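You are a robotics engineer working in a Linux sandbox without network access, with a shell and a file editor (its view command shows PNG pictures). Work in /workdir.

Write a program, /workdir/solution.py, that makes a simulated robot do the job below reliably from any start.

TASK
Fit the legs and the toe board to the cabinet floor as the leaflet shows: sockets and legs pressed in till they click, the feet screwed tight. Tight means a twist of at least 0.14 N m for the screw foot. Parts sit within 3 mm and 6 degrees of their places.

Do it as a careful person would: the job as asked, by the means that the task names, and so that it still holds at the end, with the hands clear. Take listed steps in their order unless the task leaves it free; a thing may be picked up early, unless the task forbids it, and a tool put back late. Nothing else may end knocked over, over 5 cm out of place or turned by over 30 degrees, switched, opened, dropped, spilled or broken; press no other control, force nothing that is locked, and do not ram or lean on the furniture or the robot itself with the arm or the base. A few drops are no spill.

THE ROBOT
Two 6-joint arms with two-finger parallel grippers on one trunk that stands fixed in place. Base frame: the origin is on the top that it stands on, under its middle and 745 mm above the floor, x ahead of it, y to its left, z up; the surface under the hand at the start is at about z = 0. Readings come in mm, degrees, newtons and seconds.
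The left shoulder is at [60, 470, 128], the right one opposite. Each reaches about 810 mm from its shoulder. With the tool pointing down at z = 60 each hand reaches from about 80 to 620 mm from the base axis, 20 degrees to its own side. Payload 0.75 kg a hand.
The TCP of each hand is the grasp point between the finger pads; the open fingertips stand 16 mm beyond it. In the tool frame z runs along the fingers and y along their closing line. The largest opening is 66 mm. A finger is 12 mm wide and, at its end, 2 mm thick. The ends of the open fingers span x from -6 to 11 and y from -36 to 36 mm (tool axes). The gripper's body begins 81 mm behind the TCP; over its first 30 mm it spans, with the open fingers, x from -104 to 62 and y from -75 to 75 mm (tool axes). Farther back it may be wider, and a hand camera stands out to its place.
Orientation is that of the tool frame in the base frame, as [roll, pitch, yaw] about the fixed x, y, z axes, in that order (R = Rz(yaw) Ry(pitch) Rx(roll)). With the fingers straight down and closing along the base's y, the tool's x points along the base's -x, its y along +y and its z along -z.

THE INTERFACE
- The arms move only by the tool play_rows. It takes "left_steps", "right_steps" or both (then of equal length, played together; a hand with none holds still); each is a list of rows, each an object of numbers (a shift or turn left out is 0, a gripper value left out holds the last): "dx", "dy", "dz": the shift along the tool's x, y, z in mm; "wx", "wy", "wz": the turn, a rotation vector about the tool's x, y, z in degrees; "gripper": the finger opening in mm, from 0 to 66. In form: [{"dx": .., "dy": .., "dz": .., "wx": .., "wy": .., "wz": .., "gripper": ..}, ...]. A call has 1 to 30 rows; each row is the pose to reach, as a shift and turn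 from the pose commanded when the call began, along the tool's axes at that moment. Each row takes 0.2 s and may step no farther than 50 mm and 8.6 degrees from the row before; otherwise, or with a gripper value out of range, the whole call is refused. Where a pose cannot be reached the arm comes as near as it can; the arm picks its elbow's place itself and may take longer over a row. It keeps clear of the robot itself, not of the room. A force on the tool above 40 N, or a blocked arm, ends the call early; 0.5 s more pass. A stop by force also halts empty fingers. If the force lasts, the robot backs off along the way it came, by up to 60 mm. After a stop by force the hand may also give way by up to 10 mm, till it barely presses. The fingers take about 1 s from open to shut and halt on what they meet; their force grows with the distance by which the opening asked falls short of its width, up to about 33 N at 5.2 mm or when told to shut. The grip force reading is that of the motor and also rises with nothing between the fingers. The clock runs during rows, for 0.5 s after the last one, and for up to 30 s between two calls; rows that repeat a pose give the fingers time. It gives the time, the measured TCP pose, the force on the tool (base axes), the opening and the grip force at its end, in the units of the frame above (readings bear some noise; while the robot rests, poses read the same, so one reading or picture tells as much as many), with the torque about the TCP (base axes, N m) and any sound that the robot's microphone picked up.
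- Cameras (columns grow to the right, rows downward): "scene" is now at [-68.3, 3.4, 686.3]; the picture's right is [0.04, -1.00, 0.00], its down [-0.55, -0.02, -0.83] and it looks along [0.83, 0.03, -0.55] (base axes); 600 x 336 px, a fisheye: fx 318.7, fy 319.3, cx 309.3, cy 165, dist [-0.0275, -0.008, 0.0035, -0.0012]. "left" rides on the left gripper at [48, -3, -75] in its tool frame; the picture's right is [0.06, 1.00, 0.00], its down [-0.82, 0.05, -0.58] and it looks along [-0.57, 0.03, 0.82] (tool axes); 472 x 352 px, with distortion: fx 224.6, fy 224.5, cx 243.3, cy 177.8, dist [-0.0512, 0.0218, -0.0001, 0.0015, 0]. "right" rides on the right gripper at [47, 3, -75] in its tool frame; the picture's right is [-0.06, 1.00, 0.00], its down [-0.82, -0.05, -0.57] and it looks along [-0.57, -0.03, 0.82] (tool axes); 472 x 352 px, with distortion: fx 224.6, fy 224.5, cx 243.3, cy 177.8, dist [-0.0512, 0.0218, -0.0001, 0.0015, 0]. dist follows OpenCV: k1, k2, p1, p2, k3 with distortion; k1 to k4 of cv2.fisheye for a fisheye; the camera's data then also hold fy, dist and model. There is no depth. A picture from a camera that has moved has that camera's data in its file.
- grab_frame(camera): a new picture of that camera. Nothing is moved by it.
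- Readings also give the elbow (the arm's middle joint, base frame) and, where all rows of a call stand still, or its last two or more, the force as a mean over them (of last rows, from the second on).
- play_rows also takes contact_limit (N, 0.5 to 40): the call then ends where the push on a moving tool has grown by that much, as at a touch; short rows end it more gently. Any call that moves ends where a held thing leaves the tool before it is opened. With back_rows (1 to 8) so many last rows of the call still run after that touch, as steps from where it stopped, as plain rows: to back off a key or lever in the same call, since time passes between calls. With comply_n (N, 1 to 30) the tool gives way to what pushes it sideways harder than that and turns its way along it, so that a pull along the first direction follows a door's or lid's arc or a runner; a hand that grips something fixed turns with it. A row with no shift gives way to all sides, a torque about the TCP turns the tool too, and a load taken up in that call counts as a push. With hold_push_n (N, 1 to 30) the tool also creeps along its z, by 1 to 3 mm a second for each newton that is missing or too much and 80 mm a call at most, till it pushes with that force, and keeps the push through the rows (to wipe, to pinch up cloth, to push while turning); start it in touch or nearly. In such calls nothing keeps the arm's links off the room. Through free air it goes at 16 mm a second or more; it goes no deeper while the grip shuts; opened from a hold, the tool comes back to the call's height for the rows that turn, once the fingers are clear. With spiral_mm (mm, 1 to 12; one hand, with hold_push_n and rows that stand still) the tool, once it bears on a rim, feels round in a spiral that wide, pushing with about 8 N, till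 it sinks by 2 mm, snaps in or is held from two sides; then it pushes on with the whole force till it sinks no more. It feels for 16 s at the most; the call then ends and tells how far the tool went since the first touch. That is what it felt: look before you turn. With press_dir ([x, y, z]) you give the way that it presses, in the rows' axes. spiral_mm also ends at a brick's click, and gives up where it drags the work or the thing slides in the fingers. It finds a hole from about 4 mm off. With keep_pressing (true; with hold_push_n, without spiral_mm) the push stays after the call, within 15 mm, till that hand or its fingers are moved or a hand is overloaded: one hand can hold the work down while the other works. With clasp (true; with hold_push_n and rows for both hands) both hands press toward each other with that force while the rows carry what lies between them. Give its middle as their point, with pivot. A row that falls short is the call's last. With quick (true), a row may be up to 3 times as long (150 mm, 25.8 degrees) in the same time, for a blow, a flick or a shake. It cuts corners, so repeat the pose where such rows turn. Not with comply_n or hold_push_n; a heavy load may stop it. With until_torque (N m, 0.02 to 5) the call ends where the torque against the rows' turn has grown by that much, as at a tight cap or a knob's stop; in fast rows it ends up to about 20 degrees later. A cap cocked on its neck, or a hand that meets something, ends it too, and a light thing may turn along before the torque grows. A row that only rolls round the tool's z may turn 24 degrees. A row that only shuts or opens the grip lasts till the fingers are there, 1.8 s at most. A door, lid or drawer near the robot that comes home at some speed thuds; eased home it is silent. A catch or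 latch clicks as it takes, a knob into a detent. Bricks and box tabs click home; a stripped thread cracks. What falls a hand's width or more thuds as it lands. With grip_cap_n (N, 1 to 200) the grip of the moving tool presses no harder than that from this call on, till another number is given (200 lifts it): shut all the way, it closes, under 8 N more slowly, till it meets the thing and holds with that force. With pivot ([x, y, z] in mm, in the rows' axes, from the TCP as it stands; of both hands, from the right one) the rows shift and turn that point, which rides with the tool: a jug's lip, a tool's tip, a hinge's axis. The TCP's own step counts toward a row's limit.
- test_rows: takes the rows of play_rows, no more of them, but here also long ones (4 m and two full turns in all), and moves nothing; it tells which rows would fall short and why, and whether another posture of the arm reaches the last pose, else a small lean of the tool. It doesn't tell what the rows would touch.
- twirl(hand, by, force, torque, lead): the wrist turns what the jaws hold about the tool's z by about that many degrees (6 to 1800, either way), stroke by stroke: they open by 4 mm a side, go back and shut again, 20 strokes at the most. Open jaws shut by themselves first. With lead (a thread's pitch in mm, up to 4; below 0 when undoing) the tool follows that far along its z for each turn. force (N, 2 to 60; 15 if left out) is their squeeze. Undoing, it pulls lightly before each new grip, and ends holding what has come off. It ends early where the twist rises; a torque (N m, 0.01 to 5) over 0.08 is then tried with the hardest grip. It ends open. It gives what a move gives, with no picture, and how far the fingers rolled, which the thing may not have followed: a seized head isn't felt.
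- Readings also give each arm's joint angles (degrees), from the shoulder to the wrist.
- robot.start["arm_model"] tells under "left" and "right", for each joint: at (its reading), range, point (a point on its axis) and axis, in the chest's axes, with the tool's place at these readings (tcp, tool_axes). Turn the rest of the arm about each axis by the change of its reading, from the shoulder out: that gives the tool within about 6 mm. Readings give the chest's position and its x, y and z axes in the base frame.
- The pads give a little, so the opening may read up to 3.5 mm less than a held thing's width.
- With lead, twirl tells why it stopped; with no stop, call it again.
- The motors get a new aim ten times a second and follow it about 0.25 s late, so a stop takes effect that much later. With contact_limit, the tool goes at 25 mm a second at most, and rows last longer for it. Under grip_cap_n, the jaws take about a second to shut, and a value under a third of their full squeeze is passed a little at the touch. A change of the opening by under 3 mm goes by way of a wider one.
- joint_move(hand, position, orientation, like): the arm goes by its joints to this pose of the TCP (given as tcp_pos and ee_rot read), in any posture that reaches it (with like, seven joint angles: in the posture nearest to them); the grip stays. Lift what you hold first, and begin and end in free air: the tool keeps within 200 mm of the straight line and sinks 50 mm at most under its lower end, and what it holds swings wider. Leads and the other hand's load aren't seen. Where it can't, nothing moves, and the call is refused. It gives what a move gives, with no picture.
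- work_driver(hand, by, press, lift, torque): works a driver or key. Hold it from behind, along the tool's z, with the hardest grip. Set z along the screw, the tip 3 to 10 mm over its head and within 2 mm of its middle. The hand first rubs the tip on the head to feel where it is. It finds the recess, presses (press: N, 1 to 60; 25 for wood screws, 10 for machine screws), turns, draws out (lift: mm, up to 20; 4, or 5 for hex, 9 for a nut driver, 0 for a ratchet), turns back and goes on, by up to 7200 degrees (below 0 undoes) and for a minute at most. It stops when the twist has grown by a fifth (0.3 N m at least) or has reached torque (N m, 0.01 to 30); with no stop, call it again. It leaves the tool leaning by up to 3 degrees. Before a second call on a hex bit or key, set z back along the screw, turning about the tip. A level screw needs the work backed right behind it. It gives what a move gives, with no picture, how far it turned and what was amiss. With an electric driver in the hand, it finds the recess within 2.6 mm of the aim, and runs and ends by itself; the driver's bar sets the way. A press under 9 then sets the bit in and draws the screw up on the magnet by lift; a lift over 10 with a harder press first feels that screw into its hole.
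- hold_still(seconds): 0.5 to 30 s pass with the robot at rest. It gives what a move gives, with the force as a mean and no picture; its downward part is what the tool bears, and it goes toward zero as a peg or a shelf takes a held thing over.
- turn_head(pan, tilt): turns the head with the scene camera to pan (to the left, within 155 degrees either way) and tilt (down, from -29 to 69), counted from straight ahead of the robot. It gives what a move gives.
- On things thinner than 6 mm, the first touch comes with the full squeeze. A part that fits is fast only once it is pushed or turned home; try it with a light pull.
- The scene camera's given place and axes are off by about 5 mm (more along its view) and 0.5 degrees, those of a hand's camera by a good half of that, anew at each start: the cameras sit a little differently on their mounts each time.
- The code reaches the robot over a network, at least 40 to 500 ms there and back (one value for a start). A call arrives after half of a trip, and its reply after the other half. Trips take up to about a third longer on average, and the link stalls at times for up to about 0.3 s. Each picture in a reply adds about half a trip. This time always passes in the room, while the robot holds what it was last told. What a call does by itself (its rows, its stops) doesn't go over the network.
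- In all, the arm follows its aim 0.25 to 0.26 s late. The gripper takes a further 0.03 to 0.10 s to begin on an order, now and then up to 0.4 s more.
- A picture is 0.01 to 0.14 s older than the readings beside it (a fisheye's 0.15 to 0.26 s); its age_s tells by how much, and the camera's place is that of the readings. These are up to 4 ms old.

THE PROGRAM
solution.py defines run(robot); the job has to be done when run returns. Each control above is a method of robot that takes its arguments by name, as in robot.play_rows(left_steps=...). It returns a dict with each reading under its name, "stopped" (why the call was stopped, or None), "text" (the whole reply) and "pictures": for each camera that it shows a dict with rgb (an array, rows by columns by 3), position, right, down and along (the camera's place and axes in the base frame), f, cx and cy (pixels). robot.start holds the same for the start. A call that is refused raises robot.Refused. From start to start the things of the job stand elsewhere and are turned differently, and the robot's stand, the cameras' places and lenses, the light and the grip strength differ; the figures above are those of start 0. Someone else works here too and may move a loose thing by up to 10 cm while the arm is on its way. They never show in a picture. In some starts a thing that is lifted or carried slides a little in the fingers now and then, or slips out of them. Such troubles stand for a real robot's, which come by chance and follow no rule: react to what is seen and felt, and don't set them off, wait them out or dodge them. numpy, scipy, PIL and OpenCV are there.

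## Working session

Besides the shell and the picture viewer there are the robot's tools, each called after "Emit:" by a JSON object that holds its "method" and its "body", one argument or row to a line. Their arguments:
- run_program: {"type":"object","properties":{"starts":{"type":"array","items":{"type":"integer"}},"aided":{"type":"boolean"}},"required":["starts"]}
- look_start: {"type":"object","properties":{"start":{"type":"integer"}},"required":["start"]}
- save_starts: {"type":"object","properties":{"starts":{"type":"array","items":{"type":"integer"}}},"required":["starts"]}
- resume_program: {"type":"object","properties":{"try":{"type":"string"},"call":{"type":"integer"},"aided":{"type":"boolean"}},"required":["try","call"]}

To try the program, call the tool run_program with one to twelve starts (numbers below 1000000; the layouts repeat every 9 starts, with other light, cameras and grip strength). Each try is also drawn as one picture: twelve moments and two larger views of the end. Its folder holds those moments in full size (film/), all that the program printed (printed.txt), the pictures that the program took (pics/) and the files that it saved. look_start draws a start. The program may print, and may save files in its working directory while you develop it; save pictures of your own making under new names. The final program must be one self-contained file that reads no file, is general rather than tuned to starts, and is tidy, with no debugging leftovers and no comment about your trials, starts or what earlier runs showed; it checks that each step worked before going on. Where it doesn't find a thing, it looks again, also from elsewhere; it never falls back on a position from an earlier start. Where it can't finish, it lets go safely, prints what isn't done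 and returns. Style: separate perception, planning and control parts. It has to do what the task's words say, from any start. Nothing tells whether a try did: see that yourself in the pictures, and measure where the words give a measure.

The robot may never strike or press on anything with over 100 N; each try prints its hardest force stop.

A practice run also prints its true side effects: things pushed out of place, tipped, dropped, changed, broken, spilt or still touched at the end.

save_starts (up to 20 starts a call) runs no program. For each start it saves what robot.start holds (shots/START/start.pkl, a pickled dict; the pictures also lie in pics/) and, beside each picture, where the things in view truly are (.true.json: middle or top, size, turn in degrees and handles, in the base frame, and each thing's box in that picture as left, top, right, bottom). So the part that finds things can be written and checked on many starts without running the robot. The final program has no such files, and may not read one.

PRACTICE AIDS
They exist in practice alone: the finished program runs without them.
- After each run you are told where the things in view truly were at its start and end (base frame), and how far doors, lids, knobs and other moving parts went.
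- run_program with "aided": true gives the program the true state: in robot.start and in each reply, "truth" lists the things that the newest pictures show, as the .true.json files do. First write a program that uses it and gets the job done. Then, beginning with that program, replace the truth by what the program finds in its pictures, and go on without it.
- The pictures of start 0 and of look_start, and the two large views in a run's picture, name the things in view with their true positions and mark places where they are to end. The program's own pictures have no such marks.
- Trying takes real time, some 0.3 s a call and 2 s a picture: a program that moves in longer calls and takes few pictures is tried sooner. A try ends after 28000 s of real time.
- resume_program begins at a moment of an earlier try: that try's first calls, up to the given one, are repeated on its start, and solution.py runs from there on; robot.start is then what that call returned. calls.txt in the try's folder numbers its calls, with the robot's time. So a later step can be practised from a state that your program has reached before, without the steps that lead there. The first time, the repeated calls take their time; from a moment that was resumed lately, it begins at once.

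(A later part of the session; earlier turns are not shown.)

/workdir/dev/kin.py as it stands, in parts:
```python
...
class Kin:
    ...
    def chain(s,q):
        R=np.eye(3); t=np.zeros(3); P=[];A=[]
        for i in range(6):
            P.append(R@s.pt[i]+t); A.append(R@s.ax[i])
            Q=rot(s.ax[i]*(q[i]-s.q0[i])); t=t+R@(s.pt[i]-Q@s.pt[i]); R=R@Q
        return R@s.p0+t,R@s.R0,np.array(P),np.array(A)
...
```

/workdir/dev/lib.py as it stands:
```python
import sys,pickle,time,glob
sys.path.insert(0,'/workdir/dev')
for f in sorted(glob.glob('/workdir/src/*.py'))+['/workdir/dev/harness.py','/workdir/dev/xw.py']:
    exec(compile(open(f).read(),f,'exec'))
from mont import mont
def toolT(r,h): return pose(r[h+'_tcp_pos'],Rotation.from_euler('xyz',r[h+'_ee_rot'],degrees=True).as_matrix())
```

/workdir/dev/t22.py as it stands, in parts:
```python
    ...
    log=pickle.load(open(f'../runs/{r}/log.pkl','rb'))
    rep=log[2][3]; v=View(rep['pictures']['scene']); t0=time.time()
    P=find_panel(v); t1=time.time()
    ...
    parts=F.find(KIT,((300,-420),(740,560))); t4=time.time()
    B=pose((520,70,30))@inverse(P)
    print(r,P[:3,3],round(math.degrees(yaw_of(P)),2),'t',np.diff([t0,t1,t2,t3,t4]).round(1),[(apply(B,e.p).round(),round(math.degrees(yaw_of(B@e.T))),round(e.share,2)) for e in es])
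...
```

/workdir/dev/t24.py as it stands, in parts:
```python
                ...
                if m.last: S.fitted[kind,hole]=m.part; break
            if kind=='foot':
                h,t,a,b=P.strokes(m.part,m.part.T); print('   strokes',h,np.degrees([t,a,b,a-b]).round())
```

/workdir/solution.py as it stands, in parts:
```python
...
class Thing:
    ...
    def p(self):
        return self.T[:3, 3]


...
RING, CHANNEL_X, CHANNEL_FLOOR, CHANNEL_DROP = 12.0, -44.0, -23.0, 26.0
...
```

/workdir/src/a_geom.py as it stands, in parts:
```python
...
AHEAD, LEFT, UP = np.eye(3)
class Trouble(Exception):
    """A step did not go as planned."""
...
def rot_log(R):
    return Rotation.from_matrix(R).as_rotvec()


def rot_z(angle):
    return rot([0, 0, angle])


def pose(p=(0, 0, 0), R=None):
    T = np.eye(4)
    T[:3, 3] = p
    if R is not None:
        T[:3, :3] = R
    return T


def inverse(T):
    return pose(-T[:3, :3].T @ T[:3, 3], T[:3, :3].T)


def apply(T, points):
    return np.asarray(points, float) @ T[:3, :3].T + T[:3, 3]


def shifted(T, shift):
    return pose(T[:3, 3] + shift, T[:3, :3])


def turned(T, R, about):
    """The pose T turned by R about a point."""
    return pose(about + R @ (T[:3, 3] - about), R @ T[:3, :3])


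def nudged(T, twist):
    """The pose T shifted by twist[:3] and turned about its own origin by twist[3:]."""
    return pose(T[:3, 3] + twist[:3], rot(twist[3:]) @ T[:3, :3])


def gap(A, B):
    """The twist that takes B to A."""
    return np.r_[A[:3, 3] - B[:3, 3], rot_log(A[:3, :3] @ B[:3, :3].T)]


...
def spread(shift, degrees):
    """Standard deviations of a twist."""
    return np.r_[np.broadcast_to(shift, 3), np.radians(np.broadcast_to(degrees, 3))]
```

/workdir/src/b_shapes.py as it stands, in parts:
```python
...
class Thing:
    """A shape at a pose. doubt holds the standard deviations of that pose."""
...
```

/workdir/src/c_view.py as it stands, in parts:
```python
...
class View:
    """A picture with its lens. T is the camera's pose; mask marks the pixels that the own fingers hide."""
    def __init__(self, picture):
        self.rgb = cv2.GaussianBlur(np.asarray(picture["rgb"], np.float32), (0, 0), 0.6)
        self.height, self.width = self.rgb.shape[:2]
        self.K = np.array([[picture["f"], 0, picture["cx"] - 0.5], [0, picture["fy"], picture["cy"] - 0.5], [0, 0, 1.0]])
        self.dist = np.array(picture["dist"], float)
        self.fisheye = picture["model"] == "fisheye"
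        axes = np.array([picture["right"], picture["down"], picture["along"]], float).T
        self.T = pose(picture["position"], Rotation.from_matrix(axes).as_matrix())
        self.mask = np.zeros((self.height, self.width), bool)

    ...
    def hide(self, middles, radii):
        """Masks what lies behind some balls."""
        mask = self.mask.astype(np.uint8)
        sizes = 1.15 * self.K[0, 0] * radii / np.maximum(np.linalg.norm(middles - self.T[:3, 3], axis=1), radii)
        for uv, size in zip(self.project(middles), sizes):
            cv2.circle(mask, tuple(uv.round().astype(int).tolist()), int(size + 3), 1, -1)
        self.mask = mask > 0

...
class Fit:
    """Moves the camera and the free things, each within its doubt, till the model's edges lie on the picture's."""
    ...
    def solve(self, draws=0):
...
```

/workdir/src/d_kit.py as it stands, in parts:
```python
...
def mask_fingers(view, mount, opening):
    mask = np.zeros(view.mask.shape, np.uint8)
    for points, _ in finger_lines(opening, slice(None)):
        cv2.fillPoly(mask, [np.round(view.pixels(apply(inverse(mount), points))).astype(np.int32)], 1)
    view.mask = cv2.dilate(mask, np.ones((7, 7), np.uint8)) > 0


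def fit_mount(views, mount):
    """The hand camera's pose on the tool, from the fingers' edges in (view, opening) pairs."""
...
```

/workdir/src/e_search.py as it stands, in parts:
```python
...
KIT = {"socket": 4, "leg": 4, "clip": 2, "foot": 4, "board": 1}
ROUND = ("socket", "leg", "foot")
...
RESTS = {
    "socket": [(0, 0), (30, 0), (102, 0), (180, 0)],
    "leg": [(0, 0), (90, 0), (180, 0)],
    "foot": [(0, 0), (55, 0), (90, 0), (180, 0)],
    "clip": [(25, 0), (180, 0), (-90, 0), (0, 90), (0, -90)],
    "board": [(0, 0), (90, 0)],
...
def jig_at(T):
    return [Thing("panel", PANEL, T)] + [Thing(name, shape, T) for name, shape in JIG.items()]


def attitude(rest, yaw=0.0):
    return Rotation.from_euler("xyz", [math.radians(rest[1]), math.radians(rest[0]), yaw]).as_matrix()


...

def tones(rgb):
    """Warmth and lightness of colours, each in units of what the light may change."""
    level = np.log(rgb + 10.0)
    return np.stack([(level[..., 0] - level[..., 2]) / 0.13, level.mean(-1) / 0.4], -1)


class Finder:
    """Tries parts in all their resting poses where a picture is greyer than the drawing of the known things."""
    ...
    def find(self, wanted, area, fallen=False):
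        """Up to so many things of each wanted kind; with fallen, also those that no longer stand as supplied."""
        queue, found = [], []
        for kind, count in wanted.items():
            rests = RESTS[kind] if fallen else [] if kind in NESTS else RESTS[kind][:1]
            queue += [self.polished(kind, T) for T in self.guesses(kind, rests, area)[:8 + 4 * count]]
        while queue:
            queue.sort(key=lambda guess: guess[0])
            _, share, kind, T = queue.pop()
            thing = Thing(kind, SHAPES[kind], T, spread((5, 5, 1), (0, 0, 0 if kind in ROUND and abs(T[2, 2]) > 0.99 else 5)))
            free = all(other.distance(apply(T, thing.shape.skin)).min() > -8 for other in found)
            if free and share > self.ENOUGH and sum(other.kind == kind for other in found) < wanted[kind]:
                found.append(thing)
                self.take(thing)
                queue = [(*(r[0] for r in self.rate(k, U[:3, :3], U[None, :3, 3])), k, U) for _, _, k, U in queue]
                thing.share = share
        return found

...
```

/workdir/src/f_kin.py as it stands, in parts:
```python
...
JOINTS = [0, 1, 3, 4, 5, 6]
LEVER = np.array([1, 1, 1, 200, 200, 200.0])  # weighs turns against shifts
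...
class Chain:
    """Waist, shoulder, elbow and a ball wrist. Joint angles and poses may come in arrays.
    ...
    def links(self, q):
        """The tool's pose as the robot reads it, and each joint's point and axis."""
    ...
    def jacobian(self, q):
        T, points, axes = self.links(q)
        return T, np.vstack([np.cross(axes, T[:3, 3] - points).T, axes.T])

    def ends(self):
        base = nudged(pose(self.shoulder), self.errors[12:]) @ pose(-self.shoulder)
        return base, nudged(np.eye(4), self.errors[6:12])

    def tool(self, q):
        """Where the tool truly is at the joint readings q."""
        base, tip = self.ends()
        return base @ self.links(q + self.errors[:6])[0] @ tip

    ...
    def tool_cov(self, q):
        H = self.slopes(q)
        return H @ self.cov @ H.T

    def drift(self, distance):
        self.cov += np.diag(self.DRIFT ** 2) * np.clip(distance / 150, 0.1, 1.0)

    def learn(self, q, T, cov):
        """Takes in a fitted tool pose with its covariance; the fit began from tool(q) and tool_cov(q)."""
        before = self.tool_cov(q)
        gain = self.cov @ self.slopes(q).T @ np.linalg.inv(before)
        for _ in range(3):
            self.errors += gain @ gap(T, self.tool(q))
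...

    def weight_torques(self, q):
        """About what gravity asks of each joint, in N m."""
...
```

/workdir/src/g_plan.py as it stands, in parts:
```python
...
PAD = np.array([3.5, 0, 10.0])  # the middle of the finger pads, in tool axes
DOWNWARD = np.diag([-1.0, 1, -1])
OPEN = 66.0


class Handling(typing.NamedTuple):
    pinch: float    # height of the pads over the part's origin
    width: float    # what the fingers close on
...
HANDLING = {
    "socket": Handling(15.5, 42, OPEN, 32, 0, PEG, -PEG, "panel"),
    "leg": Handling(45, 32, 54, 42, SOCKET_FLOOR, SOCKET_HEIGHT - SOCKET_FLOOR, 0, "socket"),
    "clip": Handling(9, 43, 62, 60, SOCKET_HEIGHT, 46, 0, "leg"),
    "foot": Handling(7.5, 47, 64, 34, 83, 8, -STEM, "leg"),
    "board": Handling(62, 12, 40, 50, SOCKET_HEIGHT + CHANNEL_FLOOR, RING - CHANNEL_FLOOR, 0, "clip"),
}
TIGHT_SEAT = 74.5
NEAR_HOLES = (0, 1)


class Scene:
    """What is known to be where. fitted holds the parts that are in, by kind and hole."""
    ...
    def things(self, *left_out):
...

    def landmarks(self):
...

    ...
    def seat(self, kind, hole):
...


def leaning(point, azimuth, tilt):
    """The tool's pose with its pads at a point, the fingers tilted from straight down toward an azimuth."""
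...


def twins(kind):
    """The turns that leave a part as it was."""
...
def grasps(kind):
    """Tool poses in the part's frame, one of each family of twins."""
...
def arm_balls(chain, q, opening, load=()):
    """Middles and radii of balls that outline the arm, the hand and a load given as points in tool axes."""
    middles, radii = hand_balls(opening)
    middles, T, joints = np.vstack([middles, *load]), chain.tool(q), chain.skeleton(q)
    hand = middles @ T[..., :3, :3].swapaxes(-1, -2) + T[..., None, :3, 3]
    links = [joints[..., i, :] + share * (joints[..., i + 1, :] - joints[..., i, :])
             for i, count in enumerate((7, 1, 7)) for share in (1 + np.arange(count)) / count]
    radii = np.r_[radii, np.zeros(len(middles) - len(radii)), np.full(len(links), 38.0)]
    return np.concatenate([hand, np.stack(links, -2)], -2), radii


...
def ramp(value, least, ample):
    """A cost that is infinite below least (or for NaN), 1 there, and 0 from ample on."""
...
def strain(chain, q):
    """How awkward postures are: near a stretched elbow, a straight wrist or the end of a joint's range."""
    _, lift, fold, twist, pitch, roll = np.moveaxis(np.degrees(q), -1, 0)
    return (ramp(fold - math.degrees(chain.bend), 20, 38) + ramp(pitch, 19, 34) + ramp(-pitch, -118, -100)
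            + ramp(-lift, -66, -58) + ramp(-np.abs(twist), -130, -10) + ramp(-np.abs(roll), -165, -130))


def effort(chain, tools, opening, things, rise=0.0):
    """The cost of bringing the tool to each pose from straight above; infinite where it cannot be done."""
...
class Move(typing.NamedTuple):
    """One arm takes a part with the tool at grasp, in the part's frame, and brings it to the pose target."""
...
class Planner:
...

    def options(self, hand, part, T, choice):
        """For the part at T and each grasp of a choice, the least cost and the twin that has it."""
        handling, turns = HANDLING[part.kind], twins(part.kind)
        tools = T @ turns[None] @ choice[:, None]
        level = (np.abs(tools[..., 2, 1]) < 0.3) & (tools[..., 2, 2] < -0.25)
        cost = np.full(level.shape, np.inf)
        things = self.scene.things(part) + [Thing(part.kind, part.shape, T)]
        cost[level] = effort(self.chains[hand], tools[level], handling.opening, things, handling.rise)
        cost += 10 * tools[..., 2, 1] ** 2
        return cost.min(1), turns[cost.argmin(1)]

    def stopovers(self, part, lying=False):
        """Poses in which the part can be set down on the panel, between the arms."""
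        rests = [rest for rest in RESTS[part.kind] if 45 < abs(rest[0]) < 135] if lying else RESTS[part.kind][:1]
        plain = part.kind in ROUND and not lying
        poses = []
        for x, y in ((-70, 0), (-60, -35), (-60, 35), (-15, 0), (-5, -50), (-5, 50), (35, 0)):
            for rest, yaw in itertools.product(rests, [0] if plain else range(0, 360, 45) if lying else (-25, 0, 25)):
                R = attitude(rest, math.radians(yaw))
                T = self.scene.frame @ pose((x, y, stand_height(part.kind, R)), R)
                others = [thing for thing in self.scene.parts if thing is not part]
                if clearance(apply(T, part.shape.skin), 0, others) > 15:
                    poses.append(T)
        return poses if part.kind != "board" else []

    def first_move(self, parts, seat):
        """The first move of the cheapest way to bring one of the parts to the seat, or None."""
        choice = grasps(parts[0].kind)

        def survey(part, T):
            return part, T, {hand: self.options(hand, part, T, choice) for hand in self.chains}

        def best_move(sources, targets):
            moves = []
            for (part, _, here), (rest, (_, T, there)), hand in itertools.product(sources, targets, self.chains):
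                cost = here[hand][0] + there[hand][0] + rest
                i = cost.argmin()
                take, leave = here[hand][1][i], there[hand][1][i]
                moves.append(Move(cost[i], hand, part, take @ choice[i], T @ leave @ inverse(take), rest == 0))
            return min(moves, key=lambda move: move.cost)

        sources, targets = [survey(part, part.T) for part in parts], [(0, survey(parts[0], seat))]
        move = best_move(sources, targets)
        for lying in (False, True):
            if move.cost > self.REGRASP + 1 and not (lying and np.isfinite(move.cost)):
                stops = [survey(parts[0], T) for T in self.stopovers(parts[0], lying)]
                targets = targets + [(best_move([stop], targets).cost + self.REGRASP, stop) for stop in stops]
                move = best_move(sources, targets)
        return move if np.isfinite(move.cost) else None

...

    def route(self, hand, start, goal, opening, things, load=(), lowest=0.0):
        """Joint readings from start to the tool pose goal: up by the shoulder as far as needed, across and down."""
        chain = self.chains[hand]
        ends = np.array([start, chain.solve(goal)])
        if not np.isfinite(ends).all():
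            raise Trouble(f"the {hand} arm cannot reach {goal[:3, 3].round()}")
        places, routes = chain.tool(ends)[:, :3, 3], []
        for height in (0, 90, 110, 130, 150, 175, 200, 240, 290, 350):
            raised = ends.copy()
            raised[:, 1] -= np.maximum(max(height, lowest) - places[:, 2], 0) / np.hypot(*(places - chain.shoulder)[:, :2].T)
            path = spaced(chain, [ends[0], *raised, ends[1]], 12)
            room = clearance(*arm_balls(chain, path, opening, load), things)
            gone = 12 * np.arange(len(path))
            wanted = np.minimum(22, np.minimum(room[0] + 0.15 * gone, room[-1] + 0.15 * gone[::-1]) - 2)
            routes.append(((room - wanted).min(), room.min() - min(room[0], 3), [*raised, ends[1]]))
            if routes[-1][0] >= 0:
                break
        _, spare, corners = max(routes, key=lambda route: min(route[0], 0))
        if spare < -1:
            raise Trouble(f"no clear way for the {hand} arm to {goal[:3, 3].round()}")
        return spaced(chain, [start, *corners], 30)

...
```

```bash
cd /workdir && python3 - <<'E'
s=open('src/g_plan.py').read()
a=s.index("    links = [joints"); b=s.index("    return np.concatenate([hand")
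s=s[:a]+'''    links = [joints[..., i, :] + share * (joints[..., i + 1, :] - joints[..., i, :]) for i, share, _ in LINK_BALLS]
    radii = np.r_[radii, np.zeros(len(middles) - len(radii)), [radius for _, _, radius in LINK_BALLS]]
'''+s[b:]
s=s.replace('''OPEN = 66.0
''','''OPEN = 66.0
# Balls along the upper arm, its knee and the forearm: (link, share of its length, radius).
LINK_BALLS = ([(0, share, 16) for share in np.arange(0.25, 0.9, 0.05)] + [(1, 0, 35), (1, 1, 35)]
              + [(2, share, 35) for share in np.arange(1, 8) / 7])
''')
s=s.replace("ramp(-np.abs(roll), -165, -130))","ramp(-np.abs(roll), -165, -20))")
open('src/g_plan.py','w').write(s)
E
cd dev; sed -i "s/            if kind=='foot':/            if kind=='foot' and m:/" t24.py; python3 t24.py "[187]"
```

```text
easel 187
socket 2 r 5.5 [ 635. -235.   25.] > [450.  70.  41.] tilt 30 daz 8 > tilt 30 daz -4 q [-55.  50.  48.   3.  53.  -6.] 1.3s
socket 2 l 1.3 [450.  70.  41.] > [605. 175.  30.] tilt 30 daz -4 > tilt 30 daz -2 q [28. 39. 70.  1. 41. -3.] 0.6s
socket 0 r 5.4 [ 635. -150.   25.] > [460. 105.  41.] tilt 42 daz -9 > tilt 42 daz 5 q [-54.  50.  51.  -7.  37.  10.] 1.4s
socket 0 l 1.0 [460. 105.  41.] > [475. 175.  30.] tilt 24 daz 2 > tilt 24 daz -5 q [35. 22. 98.  4. 37. -8.] 0.7s
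socket 3 r 1.5 [ 550. -150.   25.] > [605. -35.  30.] tilt 42 daz 27 > tilt 42 daz 1 q [-38.  50.  54.  -2.  34.   3.] 0.4s
socket 1 r 0.9 [ 550. -235.   25.] > [475. -35.  30.] tilt 12 daz -16 > tilt 12 daz 4 q [-46.  48.  48.  -1.  72.   4.] 0.3s
leg 3 l 4.8 [481. 280.  12.] > [460. 105.  30.] tilt 24 daz -6 > tilt 24 daz -8 q [ 41.  25.  86.   5.  45. -12.] 1.2s
leg 3 r 1.1 [460. 105.  30.] > [605. -35.  34.] tilt 42 daz 5 > tilt 42 daz 1 q [-38.  48.  51.  -2.  39.   3.] 0.5s
leg 1 l 4.7 [637. 280.  12.] > [450.  70.  30.] tilt 30 daz -2 > tilt 30 daz 6 q [47. 25. 88. -6. 38. 11.] 1.0s
leg 1 r 0.9 [450.  70.  30.] > [475. -35.  34.] tilt 36 daz 6 > tilt 36 daz -6 q [-48.  30.  81.   8.  34. -13.] 0.5s
leg 2 l 0.7 [559. 280.  12.] > [605. 175.  34.] tilt 24 daz 1 > tilt 24 daz -12 q [ 27.  41.  57.   6.  59. -15.] 0.3s
leg 0 l 0.6 [403. 280.  12.] > [475. 175.  34.] tilt 12 daz -1 > tilt 12 daz 15 q [37. 26. 81. -4. 62. 18.] 0.3s
clip 0 r 10.8 [ 455. -150.   38.] > [450.  70.  39.] tilt 66 daz -29 > tilt 42 daz -45 q [-63.  53.  47.  37.  56. -70.] 1.3s
clip 0 l 4.0 [450.  70.  39.] > [475. 175.  56.] tilt 42 daz 37 > tilt 66 daz 26 q [  49.   20.  121. -118.   41.  143.] 1.3s
clip 1 r 0.9 [ 455. -235.   38.] > [475. -35.  56.] tilt 18 daz -1 > tilt 18 daz -16 q [-48.  42.  56.   6.  64. -20.] 0.1s
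foot 3 l 6.0 [637. 358.  34.] > [450.  70.  49.] tilt 36 daz 21 > tilt 36 daz 16 q [ 50.  25.  94. -25.  29.  38.] 1.8s
foot 3 r 1.6 [450.  70.  49.] > [605. -35. 113.] tilt 42 daz -14 > tilt 42 daz 1 q [-38.  47.  45.  -2.  46.   2.] 0.8s
   strokes right [54. 79. -1. 80.]
foot 1 l 5.8 [559. 358.  34.] > [450.  70.  49.] tilt 30 daz 23 > tilt 30 daz 6 q [47. 26. 89. -6. 35. 11.] 1.7s
foot 1 r 1.3 [450.  70.  49.] > [475. -35. 113.] tilt 36 daz -14 > tilt 36 daz 4 q [-45.  27.  77.  -4.  40.   7.] 0.7s
   strokes right [ 42. 116. -24. 140.]
foot 2 l 1.2 [481. 358.  34.] > [605. 175. 113.] tilt 24 daz 25 > tilt 24 daz -2 q [28. 40. 51.  1. 65. -2.] 0.5s
   strokes left [ 36.  12. -88. 100.]
foot 0 l 1.2 [403. 358.  34.] > [475. 175. 113.] tilt 18 daz 38 > tilt 18 daz 15 q [37. 20. 83. -6. 60. 20.] 0.3s
   strokes left [   0.  130. -200.  330.]
board 0 l 0.9 [520. 435.  12.] > [431.  70.  33.] tilt 30 daz 4 > tilt 30 daz -43 q [ 39.  27.  80.  28.  56. -64.] 0.0s
```

```bash
cd /workdir && python3 - <<'E'
s=open('src/g_plan.py').read()
s=s.replace('"clip": Handling(9, 43, 62, 60,','"clip": Handling(9, 43, 62, 30,').replace('"board": Handling(62, 12, 40, 50,','"board": Handling(62, 12, 40, 40,')
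s=s.replace('''NEAR_HOLES = (0, 1)
''','''NEAR_HOLES = (0, 1)
# A clip that is stood on its channel tips over onto its ring.
TIPPING = {"clip": turned(np.eye(4), attitude(RESTS["clip"][0]), np.array([-34, 0, -CHANNEL_DROP]))}
''')
s=s.replace('''    def options(self, hand, part, T, choice):
        """For the part at T and each grasp of a choice, the least cost and the twin that has it."""
        handling, turns = HANDLING[part.kind], twins(part.kind)
''','''    def options(self, hand, part, T, choice, seated=False):
        """For the part at T and each grasp of a choice, the least cost and the twin that has it."""
        handling, turns = HANDLING[part.kind], twins(part.kind)
        rise = handling.entry + HOVER if seated else handling.rise
''')
s=s.replace("handling.opening, things, handling.rise)","handling.opening, things, rise)")
s=s.replace("TIGHT_SEAT = 74.5\n","TIGHT_SEAT = 74.5\nHOVER = 12.0\n")
s=s.replace('''if lying else RESTS[part.kind][:1]''','''if lying else [(0, 0)]''')
s=s.replace("range(0, 360, 45) if lying else (-25, 0, 25))","range(0, 360, 45) if lying else (-15, 0, 15, 30))")
a=s.index("        choice = grasps(parts[0].kind)"); b=s.index("    def route(")
s=s[:a]+'''        model, choice = parts[0], grasps(parts[0].kind)

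        def survey(part, T, seated=False):
            return part, T, {hand: self.options(hand, part, T, choice, seated) for hand in self.chains}

        def best_move(sources, targets):
            moves = []
            for (part, _, here), (rest, (_, T, there)), hand in itertools.product(sources, targets, self.chains):
                cost = here[hand][0] + there[hand][0] + rest
                i = cost.argmin()
                take, leave = here[hand][1][i], there[hand][1][i]
                moves.append(Move(cost[i], hand, part, take @ choice[i], T @ leave @ inverse(take), rest == 0))
            return min(moves, key=lambda move: move.cost)

        sources, targets = [survey(part, part.T) for part in parts], [(0, survey(model, seat, True))]
        move = best_move(sources, targets)
        for lying in (False, True):
            if move.cost > self.REGRASP + 1.5 and not (lying and np.isfinite(move.cost)):
                further = []
                for T in self.stopovers(model, lying):
                    put = survey(model, T)
                    left = survey(model, T @ TIPPING[model.kind]) if model.kind in TIPPING and not lying else put
                    further.append((best_move([left], targets).cost + self.REGRASP, put))
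                targets += further
                move = best_move(sources, targets)
        return move if np.isfinite(move.cost) else None

    def best_target(self, hand, part, grasp, poses, seated=False):
        """Of some poses and their twins the one where the held part is best brought, or None."""
        found = [(*self.options(hand, part, T, grasp[None], seated), T) for T in poses]
        cost, twin, T = min(found, key=lambda option: option[0][0], default=([np.inf], None, None))
        return T @ twin[0] if np.isfinite(cost[0]) else None

'''+s[b:]
open('src/g_plan.py','w').write(s)
E
cat > src/h_arm.py <<'E'


# ======================================================================================
# Control: one arm
# ======================================================================================

class Arm:
    """Moves an arm to true poses. aim holds the commanded joint angles, which lead the read ones (q) by sag and friction.

    load is the part in the fingers, and hold its pose in the tool's frame.
    """

    SAG = np.radians([0.22, 0.2, 0.22, 0.9, 0.45, 5.0])  # per N m
    PLAY = np.radians([0.085, 0.115, 0.1, 0.13, 0.18, 0.08])
    PLAY_UNDER_LOAD = np.radians([0, 0.1, 0.08, 0, 0, 0])  # per N m

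    def __init__(self, robot, hand):
        self.robot, self.hand = robot, hand
        self.chain = Chain(robot.start, hand)
        self.signs = np.ones(6) if hand == "left" else np.array([-1, 1, 1, -1, 1, -1])
        self.load, self.hold, self.sounds = None, None, []
        self.take(robot.start)
        self.aim, self.in_step = self.q.copy(), False
        self.bias, self.heading = np.zeros((2, 6)), np.zeros(6, int)
        self.read_mount = inverse(self.read_pose) @ View(robot.start["pictures"][hand]).T
        self.mount, self.seen_at = self.read_mount.copy(), None

    @property
    def T(self):
        return self.chain.tool(self.q)

    def take(self, reply):
        hand = self.hand
        self.opening, self.stopped = reply[hand + "_grip_width"], reply.get("stopped")
        self.force, self.moment = np.array(reply[hand + "_wrist_force"]), np.array(reply[hand + "_moment"])
        angles = Rotation.from_euler("xyz", reply[hand + "_ee_rot"], degrees=True)
        self.read_pose = pose(reply[hand + "_tcp_pos"], angles.as_matrix())
        self.q = self.sharpened(self.signs * np.radians(reply[hand + "_joint angles"])[JOINTS], self.read_pose)
        if reply.get("heard"):
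            self.sounds.append(str(reply["heard"]))
        if self.load is not None:
            self.load.T = self.T @ self.hold

    def heard(self, *words):
        return any(word in sound for word in words for sound in self.sounds)

    def sharpened(self, q, T):
        """The rounded joint readings q, brought into line with the read pose T."""
        now, J = self.chain.jacobian(q)
        J = J * LEVER[:, None]
        return q + np.linalg.solve(J.T @ J + 900 * np.eye(6), J.T @ (gap(T, now) * LEVER))

    def lag(self, q, heading):
        """Reading minus command for joints that come to rest at q; heading is 1 for those that rose, else 0."""
        load = self.chain.weight_torques(q)
        play = self.PLAY + self.PLAY_UNDER_LOAD * np.abs(load)
        return self.SAG * load + (1 - 2 * heading) * play + self.bias[heading, np.arange(6)]

    def yielding(self, q, force):
        """How much the commands must lead the readings for the tool to push with a force."""
        return self.SAG * (self.chain.jacobian(q)[1][:3].T @ force) / 1000

    def paced(self, aims):
        """The commands, with more between them wherever a row would be too long."""
        rows, waiting = [self.aim], list(aims)[::-1]
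        while waiting:
            step = gap(self.chain.links(waiting[-1])[0], self.chain.links(rows[-1])[0])
            rolling = np.abs(waiting[-1] - rows[-1])[:5].max() < 1e-9
            if np.linalg.norm(step[:3]) > 46 or np.linalg.norm(step[3:]) > math.radians(23 if rolling else 8.2):
                waiting.append((rows[-1] + waiting[-1]) / 2)
            else:
                rows.append(waiting.pop())
        return rows[1:]

    def send(self, aims, grip=None, **options):
        """Plays commanded joint angles as rows. A stop that was not asked for is a trouble."""
        aims = self.paced(aims)
        for first in range(0, len(aims), 30):
            origin, rows = inverse(self.chain.links(self.aim)[0]), []
            for aim in aims[first:first + 30]:
                step = origin @ self.chain.links(aim)[0]
                values = np.r_[step[:3, 3], np.degrees(rot_log(step[:3, :3]))].round(4).tolist()
                rows.append(dict(zip(("dx", "dy", "dz", "wx", "wy", "wz"), values)))
                if grip is not None:
                    rows[-1]["gripper"] = float(grip)
            try:
                self.take(self.robot.play_rows(**{self.hand + "_steps": rows}, **options))
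            except self.robot.Refused as refusal:
                self.in_step = False
                raise Trouble(f"the {self.hand} arm refused a move: {refusal}") from None
            self.aim = aims[first + len(rows) - 1].copy()
            if self.stopped:
                self.aim, self.in_step = self.q.copy(), False
                if not options:
                    raise Trouble(f"the {self.hand} arm {self.stopped}")
                return

    def ease_to(self, aim, rows=3):
        self.send([*np.linspace(self.aim, aim, rows + 1)[1:], aim])

    def follow(self, path, grip=None, rest=1, force=None, **options):
        """Takes the joints through the readings in path, pushing with a force. In free air it learns how they lag."""
        aims, expected = [self.aim], self.q
        for q in path:
            moving = np.abs(q - expected) > 3e-4
            self.heading = np.where(moving, q > expected, self.heading).astype(int)
            aim = q - self.lag(q, self.heading)
            aims.append(np.where(moving, aim, aims[-1]) if force is None else aim + self.yielding(q, force))
            expected = np.where(moving, q, expected)
        far = np.abs(path[-1] - self.q) > 0.02
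        self.send(aims[1:] + aims[-1:] * rest, grip, **options)
        if force is None and rest and self.in_step:
            self.bias[self.heading, np.arange(6)] += 0.15 * far * np.clip(self.q - path[-1], -0.01, 0.01)

    def postures(self, poses):
        path = self.chain.solve(np.array(poses))
        if not np.isfinite(path).all():
            raise Trouble(f"the {self.hand} arm cannot reach {poses[-1][:3, 3].round()}")
        return path

    def line(self, start, goal, stride):
        twist = gap(goal, start)
        count = 1 + int(max(np.linalg.norm(twist[:3]), 230 * np.linalg.norm(twist[3:])) / stride)
        return list(self.postures([nudged(start, twist * (i + 1) / count) for i in range(count)]))

    def glide(self, goal, stride=10.0, **options):
        self.follow(self.line(self.T, goal, stride), **options)

    def settle(self, goal, across, height, point=PAD, tries=4):
        """Corrects the arm till a point of the tool is near enough to where it is at the goal."""
        for _ in range(tries):
            miss = apply(goal, point) - apply(self.T, point)
            if np.hypot(*miss[:2]) < across and abs(miss[2]) < height:
                break
            if miss[2] > height:
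                above = shifted(goal, 7 * UP)
                self.follow(self.line(self.T, above, 6) + self.line(above, shifted(goal, 0.5 * UP), 3))
            else:
                miss[2] *= miss[2] < -height / 2
                J = self.chain.jacobian(self.q)[1]
                self.ease_to(self.aim + np.linalg.solve(J.T @ (J * LEVER[:, None] ** 2) + 400 * np.eye(6), J[:3].T @ miss), 1)

    def bear(self, goal, push, rows=3):
        """Commands the tool down to the goal, and beyond by as much as makes it push with so many newtons."""
        q, deeper = self.postures([goal, shifted(goal, -5 * UP)])
        self.heading = (deeper > q).astype(int)
        lag = self.lag(q, self.heading)
        lag[[0, 3, 5]] = (self.SAG * self.chain.weight_torques(q))[[0, 3, 5]]
        self.ease_to(q - lag + self.yielding(q, -push * UP), rows)

    def relax(self):
        """Takes all push off the tool."""
        self.ease_to(self.q - self.SAG * self.chain.weight_torques(self.q))

    def grip(self, opening):
        self.send([self.aim] * 2, opening)

    def resync(self):
        """In free air, commands the pose where the arm rests, so that the command is known again after a stop."""
        T, like = self.chain.links(self.q)[0], np.insert(np.degrees(self.q * self.signs), 2, 0.0)
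        angles = Rotation.from_matrix(T[:3, :3]).as_euler("xyz", degrees=True)
        self.aim = self.q.copy()
        try:
            self.take(self.robot.joint_move(hand=self.hand, position=T[:3, 3].tolist(), orientation=angles.tolist(),
                                            like=like.tolist()))
            self.in_step = not self.stopped
        except self.robot.Refused:
            self.in_step = False

    def picture(self):
        """A picture of the hand camera, placed where the kinematics put it."""
        view = View(self.robot.grab_frame(camera=self.hand)["pictures"][self.hand])
        self.q = self.sharpened(self.q, view.T @ inverse(self.read_mount))
        view.T = self.T @ self.mount
        mask_fingers(view, self.mount, self.opening)
        return view

    def set_mount(self, mount):
        """Takes a better mount of the camera, and keeps the camera where it was known to be."""
        tip = self.chain.ends()[1] @ self.mount @ inverse(mount)
        self.chain.errors[6:12], self.mount = gap(tip, np.eye(4)), mount

    def look(self, scene, free=(), draws=1000):
        """Fits a new picture to the landmarks and the free things. A good fit also corrects the kinematics."""
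        view, T = self.picture(), self.T
        self.chain.drift(1e3 if self.seen_at is None else np.linalg.norm(gap(T, self.seen_at) * LEVER))
        self.seen_at = T
        wanted = scene.landmarks() + list(free)
        fit = Fit(view, scene.things(), self.chain.tool_cov(self.q), free, wanted, T[:3, 3]).solve(draws)
        if fit.support()[0] > 0.4:
            self.chain.learn(self.q, view.T @ inverse(self.mount), fit.cov[:6, :6])
        return fit
E
cat > src/i_skills.py <<'E'


# ======================================================================================
# Control: looking, carrying and putting in
# ======================================================================================

WORK_AREA = ((-230, -520), (210, 510))  # round the panel, in its axes
SEEN = 0.33  # the share of its edges that a thing must show


class Lost(Trouble):
    """A part is not where it was thought to be."""


class Worker:
    """The robot's skills. Each checks its outcome and raises Trouble if that is wrong."""

    def __init__(self, robot):
        self.robot, self.scene = robot, Scene()
        self.arms = {hand: Arm(robot, hand) for hand in ("right", "left")}
        self.planner = Planner(self.scene, {hand: arm.chain for hand, arm in self.arms.items()})
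        self.parked = set()

    # ----- free moves -----

    def go(self, arm, goal, opening=None, lowest=0.0):
        if not arm.in_step:
            arm.resync()
        load = [] if arm.load is None else [apply(arm.hold, arm.load.shape.skin)]
        width = arm.opening if opening is None else max(opening, arm.opening)
        path = self.planner.route(arm.hand, arm.q, goal, width, self.scene.things(arm.load), load, lowest)
        self.parked.discard(arm.hand)
        last = np.linspace(path[-2] if len(path) > 1 else arm.q, path[-1], 3)[1:]
        arm.follow([*path[:-1], *last], opening, rest=2)

    def park(self, arm, lowest=0.0):
        if arm.hand not in self.parked:
            azimuth = math.radians(15) * np.sign(arm.chain.shoulder[1])
            point = arm.chain.shoulder * [1, 1, 0] + rot_z(azimuth) @ [340, 0, 240]
            self.go(arm, leaning(point, azimuth, math.radians(15)), lowest=lowest)
            self.parked.add(arm.hand)

    def use(self, hand):
        """The arm of that hand, with the other one out of its way."""
        for other in self.arms.values():
            if other.hand != hand:
                self.park(other)
        return self.arms[hand]

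    # ----- looking -----

    def head_view(self, pan, tilt):
        self.robot.turn_head(pan=float(pan), tilt=float(np.clip(tilt, -29, 69)))
        self.robot.hold_still(seconds=0.5)
        view = View(self.robot.grab_frame(camera="scene")["pictures"]["scene"])
        for arm in self.arms.values():
            middles, radii = arm_balls(arm.chain, arm.q, arm.opening)
            view.hide(np.vstack([middles, arm.chain.shoulder - 60 * UP]), np.r_[radii + 20, 120])
        return view

    def overview(self, pan=0.0, tilt=0.0):
        """A head picture of the bench, aligned to the jig."""
        toward = self.scene.frame[:3, 3] - self.robot.start["pictures"]["scene"]["position"]
        view = self.head_view(math.degrees(math.atan2(toward[1], toward[0])) + pan,
                              math.degrees(math.atan2(-toward[2], np.hypot(*toward[:2]))) + 7 + tilt)
        Fit(view, self.scene.things(), np.diag(spread(10, 0.8) ** 2), wanted=self.scene.landmarks()).solve(2000)
        return view

    def work_area(self):
        corners = apply(self.scene.frame, [(*xy, 0) for xy in itertools.product(*zip(*WORK_AREA))])[:, :2]
        return corners.min(0), corners.max(0)

    def survey(self):
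        """Finds the jig, the leaflet's easel and the parts."""
        scene = self.scene
        for arm in self.arms.values():
            self.park(arm, lowest=310)
        views = (self.head_view(pan, tilt) for tilt in (55, 40) for pan in (0, 30, -30))
        frame = next((T for T in map(find_panel, views) if T is not None), None)
        if frame is None:
            raise Trouble("the panel is not to be seen")
        scene.jig = jig_at(frame)
        for pan, tilt in ((0, 0), (12, 6), (-12, -6)):
            if not scene.easels or self.missing():
                view = self.overview(pan, tilt)
                finder = Finder(view, scene.jig, scene.easels + scene.parts)
                scene.easels += [oriented(view, scene.things(), easel) for easel in
                                 finder.find({"easel": 1 - len(scene.easels)}, ((50, -500), (400, 500)))]
                for part in finder.find(self.missing(), self.work_area()):
                    scene.parts.append(oriented(view, scene.things(), part))

    def missing(self):
        lacking = {kind: count - sum(part.kind == kind for part in self.scene.parts) for kind, count in KIT.items()}
        return {kind: count for kind, count in lacking.items() if count > 0}

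    def calibrate(self, hand):
        """Shows the hand camera the jig from several sides, to learn where the fingers truly are."""
        arm, side = self.use(hand), np.sign(self.arms[hand].chain.shoulder[1])
        tour = [((-100, 230, 170), -15, 0), ((-80, 140, 140), 45, 8), ((10, 150, 130), -30, 32), ((-40, 50, 110), 10, 42),
                ((-60, 260, 150), 20, 15), ((40, 230, 140), 0, 30), ((-90, 180, 150), -40, 5)]
        views = []
        for point, azimuth, tilt in tour:
            point = apply(self.scene.frame, np.multiply(point, [1, side, 1]))
            azimuth = math.atan2(*(point - arm.chain.shoulder)[1::-1]) + side * math.radians(azimuth)
            goal = leaning(point, azimuth, math.radians(tilt))
            if len(views) < 4 and np.isfinite(effort(arm.chain, goal[None], OPEN, self.scene.things())[0]):
                self.go(arm, goal, OPEN, lowest=0 if views else 220)
                fit = arm.look(self.scene, draws=4000)
                if fit.support()[0] > 0.4:
                    views.append((fit.view, arm.opening))
                    arm.set_mount(fit_mount(views, arm.read_mount))
        if len(views) < 3:
            raise Trouble(f"the {hand} hand's camera does not recognise the jig")

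    def spot(self, arm, part, doubt=None):
        """Refits a part that the fingers do not hold."""
        before, part.doubt = part.T, part.doubt if doubt is None else doubt
        for widen in (1, 2.5):
            part.T, part.doubt = before, part.doubt * widen
            support, count = arm.look(self.scene, [part], 1500).support(part)
            if support > SEEN and count > 15:
                part.doubt = np.minimum(part.doubt, spread(1.5, 2))
                return
        part.T = before
        raise Lost(f"the {part.kind} is not to be seen at {before[:3, 3].round()}")

    def inspect(self, arm, *hosts):
        """Refits the part in the fingers, together with those it is to go into."""
        part, before = arm.load, [host.T for host in hosts]
        for doubt in (spread(1.5, 2.5), spread(4, 10)):
            part.T, part.doubt = arm.T @ arm.hold, doubt
            for host, T in zip(hosts, before):
                host.T, host.doubt = T, LOOSENESS[host.kind]
            if arm.look(self.scene, [part, *hosts]).support(part)[0] > SEEN:
                arm.hold = inverse(arm.T) @ part.T
                return
        raise Lost(f"the {part.kind} is not to be seen in the fingers")

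    # ----- taking and letting go -----

    def clasp(self, arm, part, goal):
        """From above, brings the open fingers to the goal and shuts them on the part."""
        handling = HANDLING[part.kind]
        arm.glide(shifted(goal, 2 * UP))
        arm.settle(goal, 1.3, 1.8)
        hold = inverse(arm.T) @ part.T
        arm.grip(0)
        if not handling.width - 4.5 < arm.opening < handling.width + 10:
            raise Trouble(f"the fingers shut to {arm.opening:.0f} mm on the {part.kind}")
        hold[1, 3] -= apply(hold, handling.pinch * UP)[1]
        arm.load, arm.hold, arm.sounds = part, hold, []

    def reach_for(self, arm, part, grasp):
        """Goes over a part, finds it and grips it."""
        handling = HANDLING[part.kind]
        for _ in range(3):
            expected = part.p.copy()
            self.go(arm, shifted(part.T @ grasp, handling.rise * UP), handling.opening)
            self.spot(arm, part)
            if np.linalg.norm(part.p - expected) < 7:
                break
        self.clasp(arm, part, part.T @ grasp)

    def pick(self, arm, part, grasp):
        self.reach_for(arm, part, grasp)
        arm.glide(shifted(arm.T, HANDLING[part.kind].rise * UP), 8, rest=0)

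    def release(self, arm, rise):
        opening = HANDLING[arm.load.kind].opening
        arm.relax()
        arm.load, T = None, arm.T
        arm.grip(opening)
        arm.glide(shifted(T, rise * UP), rest=2)

    def put_down(self, arm, target):
        """Stands the held part on a flat top."""
        part, rise = arm.load, HANDLING[arm.load.kind].rise
        self.go(arm, shifted(target, HOVER * UP) @ inverse(arm.hold))
        self.inspect(arm)
        goal = target @ inverse(arm.hold)
        arm.glide(shifted(goal, 4 * UP), 5)
        arm.bear(shifted(goal, -1.0 * UP), 1.0, 4)
        if part.p[2] > target[2, 3] + 1.5:
            arm.bear(shifted(goal, -2.0 * UP), 3.0)
        rest = shifted(target, (part.p - target[:3, 3]) * [1, 1, 0])
        self.release(arm, rise)
        tips = part.kind in TIPPING and rest[2, 2] > 0.99
        part.T = rest @ TIPPING[part.kind] if tips else rest
        self.spot(arm, part, spread((3, 3, 0.3), (0, 0, 0 if part.kind in ROUND and rest[2, 2] > 0.99 else 6)))

    # ----- putting in -----

    def start_in(self, arm, target, host):
        """Brings the held part over its seat and feels it in. Gives the tool's pose for the part at the seat."""
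        part, handling = arm.load, HANDLING[arm.load.kind]
        hosts = [] if host is None else [host]
        self.go(arm, shifted(target, (handling.entry + HOVER) * UP) @ inverse(arm.hold))
        for attempt, offset in enumerate([(0, 0)] * 3 + [(1.5, 0), (-1.5, 0), (0, 1.5), (0, -1.5), (2.8, 0), (-2.8, 0)]):
            if attempt in (0, 2, 5):
                self.inspect(arm, *hosts)
            mouth = target[:3, 3] if host is None else apply(host.T, host.shape.high[2] * UP)
            toward = math.atan2(*(mouth - arm.chain.shoulder)[1::-1])
            goal = shifted(target, (mouth - target[:3, 3]) * [1, 1, 0] + rot_z(toward) @ [*offset, 0]) @ inverse(arm.hold)
            ready = shifted(goal, (handling.entry + 3) * UP)
            arm.glide(ready, 5)
            arm.settle(ready, 0.9, 2.0, apply(arm.hold, handling.tip * UP))
            arm.bear(shifted(goal, (handling.entry - 6) * UP), 2, 4)
            if part.p[2] - target[2, 3] < handling.entry - 1.8:
                return target @ inverse(arm.hold)
            arm.glide(shifted(ready, 6 * UP), 5, rest=2 * (attempt in (1, 4)))
        raise Trouble(f"the {part.kind} does not go in")

    def press(self, arm, goal):
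        """Presses the held part home, harder and harder till it clicks."""
        trim = np.zeros(3)
        for push in (3, 8, 14, 20, 26, 31, 34):
            clicked = arm.heard("snap", "click")
            arm.bear(shifted(goal, trim), push)
            trim -= (apply(arm.T, PAD) - apply(goal, PAD)) * [0.8, 0.8, 0]
            if clicked:
                break
        return arm.heard("snap", "click")

    def lower(self, arm, goal, depth):
        """Slides the held part down to the goal, which lies about so much below."""
        trim = np.zeros(3)
        for height in np.linspace(depth, 0, 2 + int(depth / 14))[1:]:
            arm.bear(shifted(goal, trim + height * UP), 1.0)
            trim -= (apply(arm.T, PAD) - apply(goal, PAD)) * [0.5, 0.5, 0]
        for push in (3, 6):
            if (arm.T - goal)[2, 3] > 2.5:
                arm.bear(shifted(goal, trim), push)

    def put_in(self, arm, target, host):
        """Fits the held part at the target, lets go and looks at it."""
        part, handling = arm.load, HANDLING[arm.load.kind]
        goal = self.start_in(arm, target, host)
        if part.kind in ("socket", "leg"):
            if not self.press(arm, goal):
                raise Trouble(f"the {part.kind} does not click")
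        else:
            self.lower(arm, goal, handling.entry - 6)
        self.release(arm, handling.rise)
        part.T = target
        self.spot(arm, part, spread(1.5, (1.5, 1.5, 0 if part.kind in ROUND else 4)))
        if part.p[2] - target[2, 3] > 3:
            raise Trouble(f"the {part.kind} stands too high")

    # ----- turning what is in -----

    def sweep(self, arm, centre, tilt, start, end, sink=0.0, **options):
        """Swings the tool round an upright axis through the centre, from one azimuth to another."""
        if tilt == 0 and not options:
            q = arm.postures([leaning(centre - sink * UP, start, 0)])[0]
            roll = np.eye(6)[5] * (start - end)
            arm.send([*np.linspace(arm.aim, arm.aim - roll, 2 + int(abs(end - start) / 0.38))[1:], arm.aim - roll])
            return
        shares = np.linspace(0, 1, 2 + int(abs(end - start) / math.radians(7.5)))[1:]
        arm.follow(arm.postures([leaning(centre - sink * share * UP, start + (end - start) * share, tilt) for share in shares]),
                   **options)
E
python3 - <<'E'
s=open('/workdir/src/e_search.py').read()
s=s.replace('''def tones(rgb):''','''def oriented(view, things, thing):
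    """The thing with its pose fitted to the picture's edges; an easel is also tried the other way round."""
    trials = []
    for turn in (0, math.pi) if thing.kind == "easel" else (0,):
        trial = Thing(thing.kind, thing.shape, thing.T @ pose(R=rot_z(turn)), thing.doubt * [1, 1, 0, 1, 1, 1] * (1 + thing.shape.reach / 150))
        fit = Fit(view, things + [trial], free=[trial], wanted=[trial]).solve(500)
        trials.append((fit.support()[0], trial.T))
    support, T = max(trials, key=lambda trial: trial[0])
    return Thing(thing.kind, thing.shape, T if support > 0.4 else thing.T, thing.doubt)


def tones(rgb):''')
s=s.replace("        for kind, count in wanted.items():\n","        for kind, count in ((kind, count) for kind, count in wanted.items() if count):\n")
open('/workdir/src/e_search.py','w').write(s)
E
cd dev; sed -i "s/    B=pose((520,70,30))/    es=[oriented(v,jig,e) for e in es]; parts=[oriented(v,jig+[o for o in parts if o is not p],p) for p in parts]\n    for e in es+parts: e.share=0\n    B=pose((520,70,30))/" t22.py; python3 t22.py 0 1 | sed 's/\/0\.0//g'; python3 t24.py "[25]" | cut -c1-150
```

```text
013_start0 [528.83  61.55  30.  ] -0.5 t [0.2 0.2 0.4 1.1] [(array([173.,  24.,  -0.]), 0, 0)]
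    15 bo1/90 cl2/0 cl2/0 fo0 fo1 fo1 fo1 le1 le1 le2 le2 so0 so1 so1 so2
013_start1 [527.81  75.77  30.  ] -0.31 t [0.2 0.1 0.4 1.1] [(array([174.,  57.,  -0.]), 3, 0)]
    15 bo0/90 cl1/0 cl2/-0 fo0 fo1 fo1 fo1 le1 le1 le1 le2 so0 so0 so1 so1
013_start2 [523.13  81.79  30.  ] -0.13 t [0.2 0.1 0.4 1. ] [(array([174.,  20.,  -0.]), -1, 0)]
    15 bo6/90 cl1/-0 cl1/1 fo1 fo1 fo1 fo2 le0 le2 le2 le2 so1 so1 so1 so2
013_start3 [533.07  72.61  30.  ] 0.03 t [0.2 0.1 0.4 1. ] [(array([174., -12.,  -0.]), -1, 0)]
    13 bo3/90 cl2/-0 cl3/-1 fo0 fo1 fo1 fo1 le1 le1 le2 le2 so0 so1
013_start4 [524.78  65.01  30.  ] -0.06 t [0.2 0.1 0.4 0.8] [(array([180.,  61.,   0.]), -1, 0)]
    15 bo3/90 cl2/-1 cl2/-1 fo1 fo1 fo1 fo1 le0 le1 le1 le1 so1 so1 so2 so2
013_start5 [510.51  77.34  30.  ] 0.39 t [0.2 0.2 0.5 0.7] [(array([169., 122.,   0.]), 3, 0)]
    12 cl3/-0 cl3/0 fo1 fo1 fo1 le1 le2 le2 so0 so0 so1 so1
013_start7 [517.63  76.86  30.  ] 0.11 t [0.2 0.1 0.5 1.1] [(array([169., 137.,  -0.]), 1, 0)]
    15 bo2/90 cl1/-0 cl2/0 fo1 fo1 fo1 fo1 le1 le1 le1 le1 so1 so1 so1 so2
013_start8 [519.31  67.47  30.  ] -0.11 t [0.2 0.1 0.5 1.1] [(array([172., 171.,   0.]), 0, 0)]
    15 bo2/90 cl2/-0 cl2/-0 fo1 fo1 fo1 fo1 le0 le1 le1 le1 so1 so1 so1 so2
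013_start15 [525.69  75.51  30.  ] 0.2 t [0.2 0.1 0.4 1.1] [(array([177., 186.,  -0.]), -2, 0)]
    15 bo20/90 cl2/0 cl2/0 fo0 fo0 fo1 fo1 le1 le1 le1 le2 so1 so1 so1 so2
013_start16 [507.    59.59  30.  ] -0.44 t [0.2 0.1 0.4 0.9] [(array([174., 137.,   0.]), 2, 0)]
    15 bo3/90 cl2/-1 cl2/0 fo1 fo1 fo2 fo2 le1 le1 le1 le2 so1 so1 so1 so4
013_start17 [516.35  64.38  30.  ] 0.21 t [0.2 0.1 0.5 1.1] [(array([172., 172.,   0.]), 0, 0)]
    15 bo3/90 cl2/-0 cl2/1 fo1 fo1 fo2 fo3 le1 le1 le1 le2 so1 so1 so1 so1
013_start23 [520.71  73.93  30.  ] 0.15 t [0.2 0.1 0.6 1.2] [(array([168., 122.,  -0.]), 3, 0)]
    15 bo21/90 cl2/-0 cl3/-1 fo0 fo1 fo1 fo1 le1 le2 le2 le2 so0 so1 so1 so1
easel 25
socket 2 r 5.0 [ 550. -150.   25.] > [460.  35.  41.] tilt 24 daz -13 > tilt 24 daz -2 q [-52.  48.  48.   1.  60.  -2.] 1.3s
socket 2 l 0.9 [460.  35.  41.] > [605. 175.  30.] tilt 18 daz -3 > tilt 18 daz -2 q [28. 47. 50.  1. 64. -2.] 0.5s
socket 0 r 4.9 [ 550. -235.   25.] > [460.  35.  41.] tilt 24 daz -6 > tilt 24 daz -2 q [-52.  48.  48.   1.  60.  -2.] 1.3s
socket 0 l 0.9 [460.  35.  41.] > [475. 175.  30.] tilt 12 daz -3 > tilt 12 daz -15 q [ 34.  28.  84.   4.  56. -18.] 0.4s
socket 3 r 1.4 [ 635. -150.   25.] > [605. -35.  30.] tilt 42 daz -19 > tilt 42 daz 1 q [-38.  50.  54.  -2.  34.   3.] 0.2s
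socket 1 r 1.0 [ 635. -235.   25.] > [475. -35.  30.] tilt 18 daz -2 > tilt 18 daz 4 q [-46.  42.  60.  -1.  60.   5.] 0.2s
leg 3 l 2.2 [403. 280.  12.] > [605. -35.  34.] tilt 54 daz 90 > tilt 54 daz 3 q [44. 55. 44. -6. 27.  8.] 0.5s
leg 1 l 0.8 [637. 280.  12.] > [475. -35.  34.] tilt 30 daz -2 > tilt 30 daz 1 q [51. 45. 52. -0. 53.  1.] 0.4s
leg 2 l 0.7 [481. 280.  12.] > [605. 175.  34.] tilt 24 daz -6 > tilt 24 daz -2 q [28. 41. 58.  1. 58. -2.] 0.3s
leg 0 l 0.6 [559. 280.  12.] > [475. 175.  34.] tilt 6 daz 1 > tilt 6 daz -15 q [ 35.  30.  74.   2.  70. -16.] 0.2s
clip 0 r 5.1 [ 455. -150.   38.] > [450.  70.  56.] tilt 30 daz -19 > tilt 30 daz -4 q [-55.  49.  47.   3.  54.  -6.] 3.3s
clip 0 l 0.8 [450.  70.  56.] > [475. 175.  56.] tilt 6 daz 46 > tilt 6 daz 5 q [36. 30. 76. -1. 68.  6.] 0.2s
clip 1 r 0.9 [ 455. -235.   38.] > [475. -35.  56.] tilt 18 daz -1 > tilt 18 daz -16 q [-48.  42.  56.   6.  64. -20.] 0.2s
foot 3 l 3.0 [403. 358.  34.] > [605. -35. 113.] tilt 54 daz 39 > tilt 54 daz 3 q [44. 53. 39. -5. 34.  7.] 0.8s
   strokes right [54. 79. -1. 80.]
foot 1 l 1.3 [637. 358.  34.] > [475. -35. 113.] tilt 36 daz 21 > tilt 36 daz -9 q [ 48.  39.  56.   9.  49. -15.] 0.6s
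   strokes right [ 42. 116. -24. 140.]
foot 2 l 1.2 [559. 358.  34.] > [605. 175. 113.] tilt 24 daz 23 > tilt 24 daz -2 q [28. 40. 51.  1. 65. -2.] 0.4s
   strokes left [ 48.  37. -93. 130.]
foot 0 l 1.2 [481. 358.  34.] > [475. 175. 113.] tilt 18 daz 35 > tilt 18 daz 15 q [37. 20. 83. -6. 60. 20.] 0.3s
   strokes left [   0.  130. -200.  330.]
board 0 l 0.3 [520. 435.  12.] > [431.  70.  33.] tilt 6 daz 4 > tilt 6 daz -43 q [ 46.  38.  56.   4.  82. -45.] 0.0s
```

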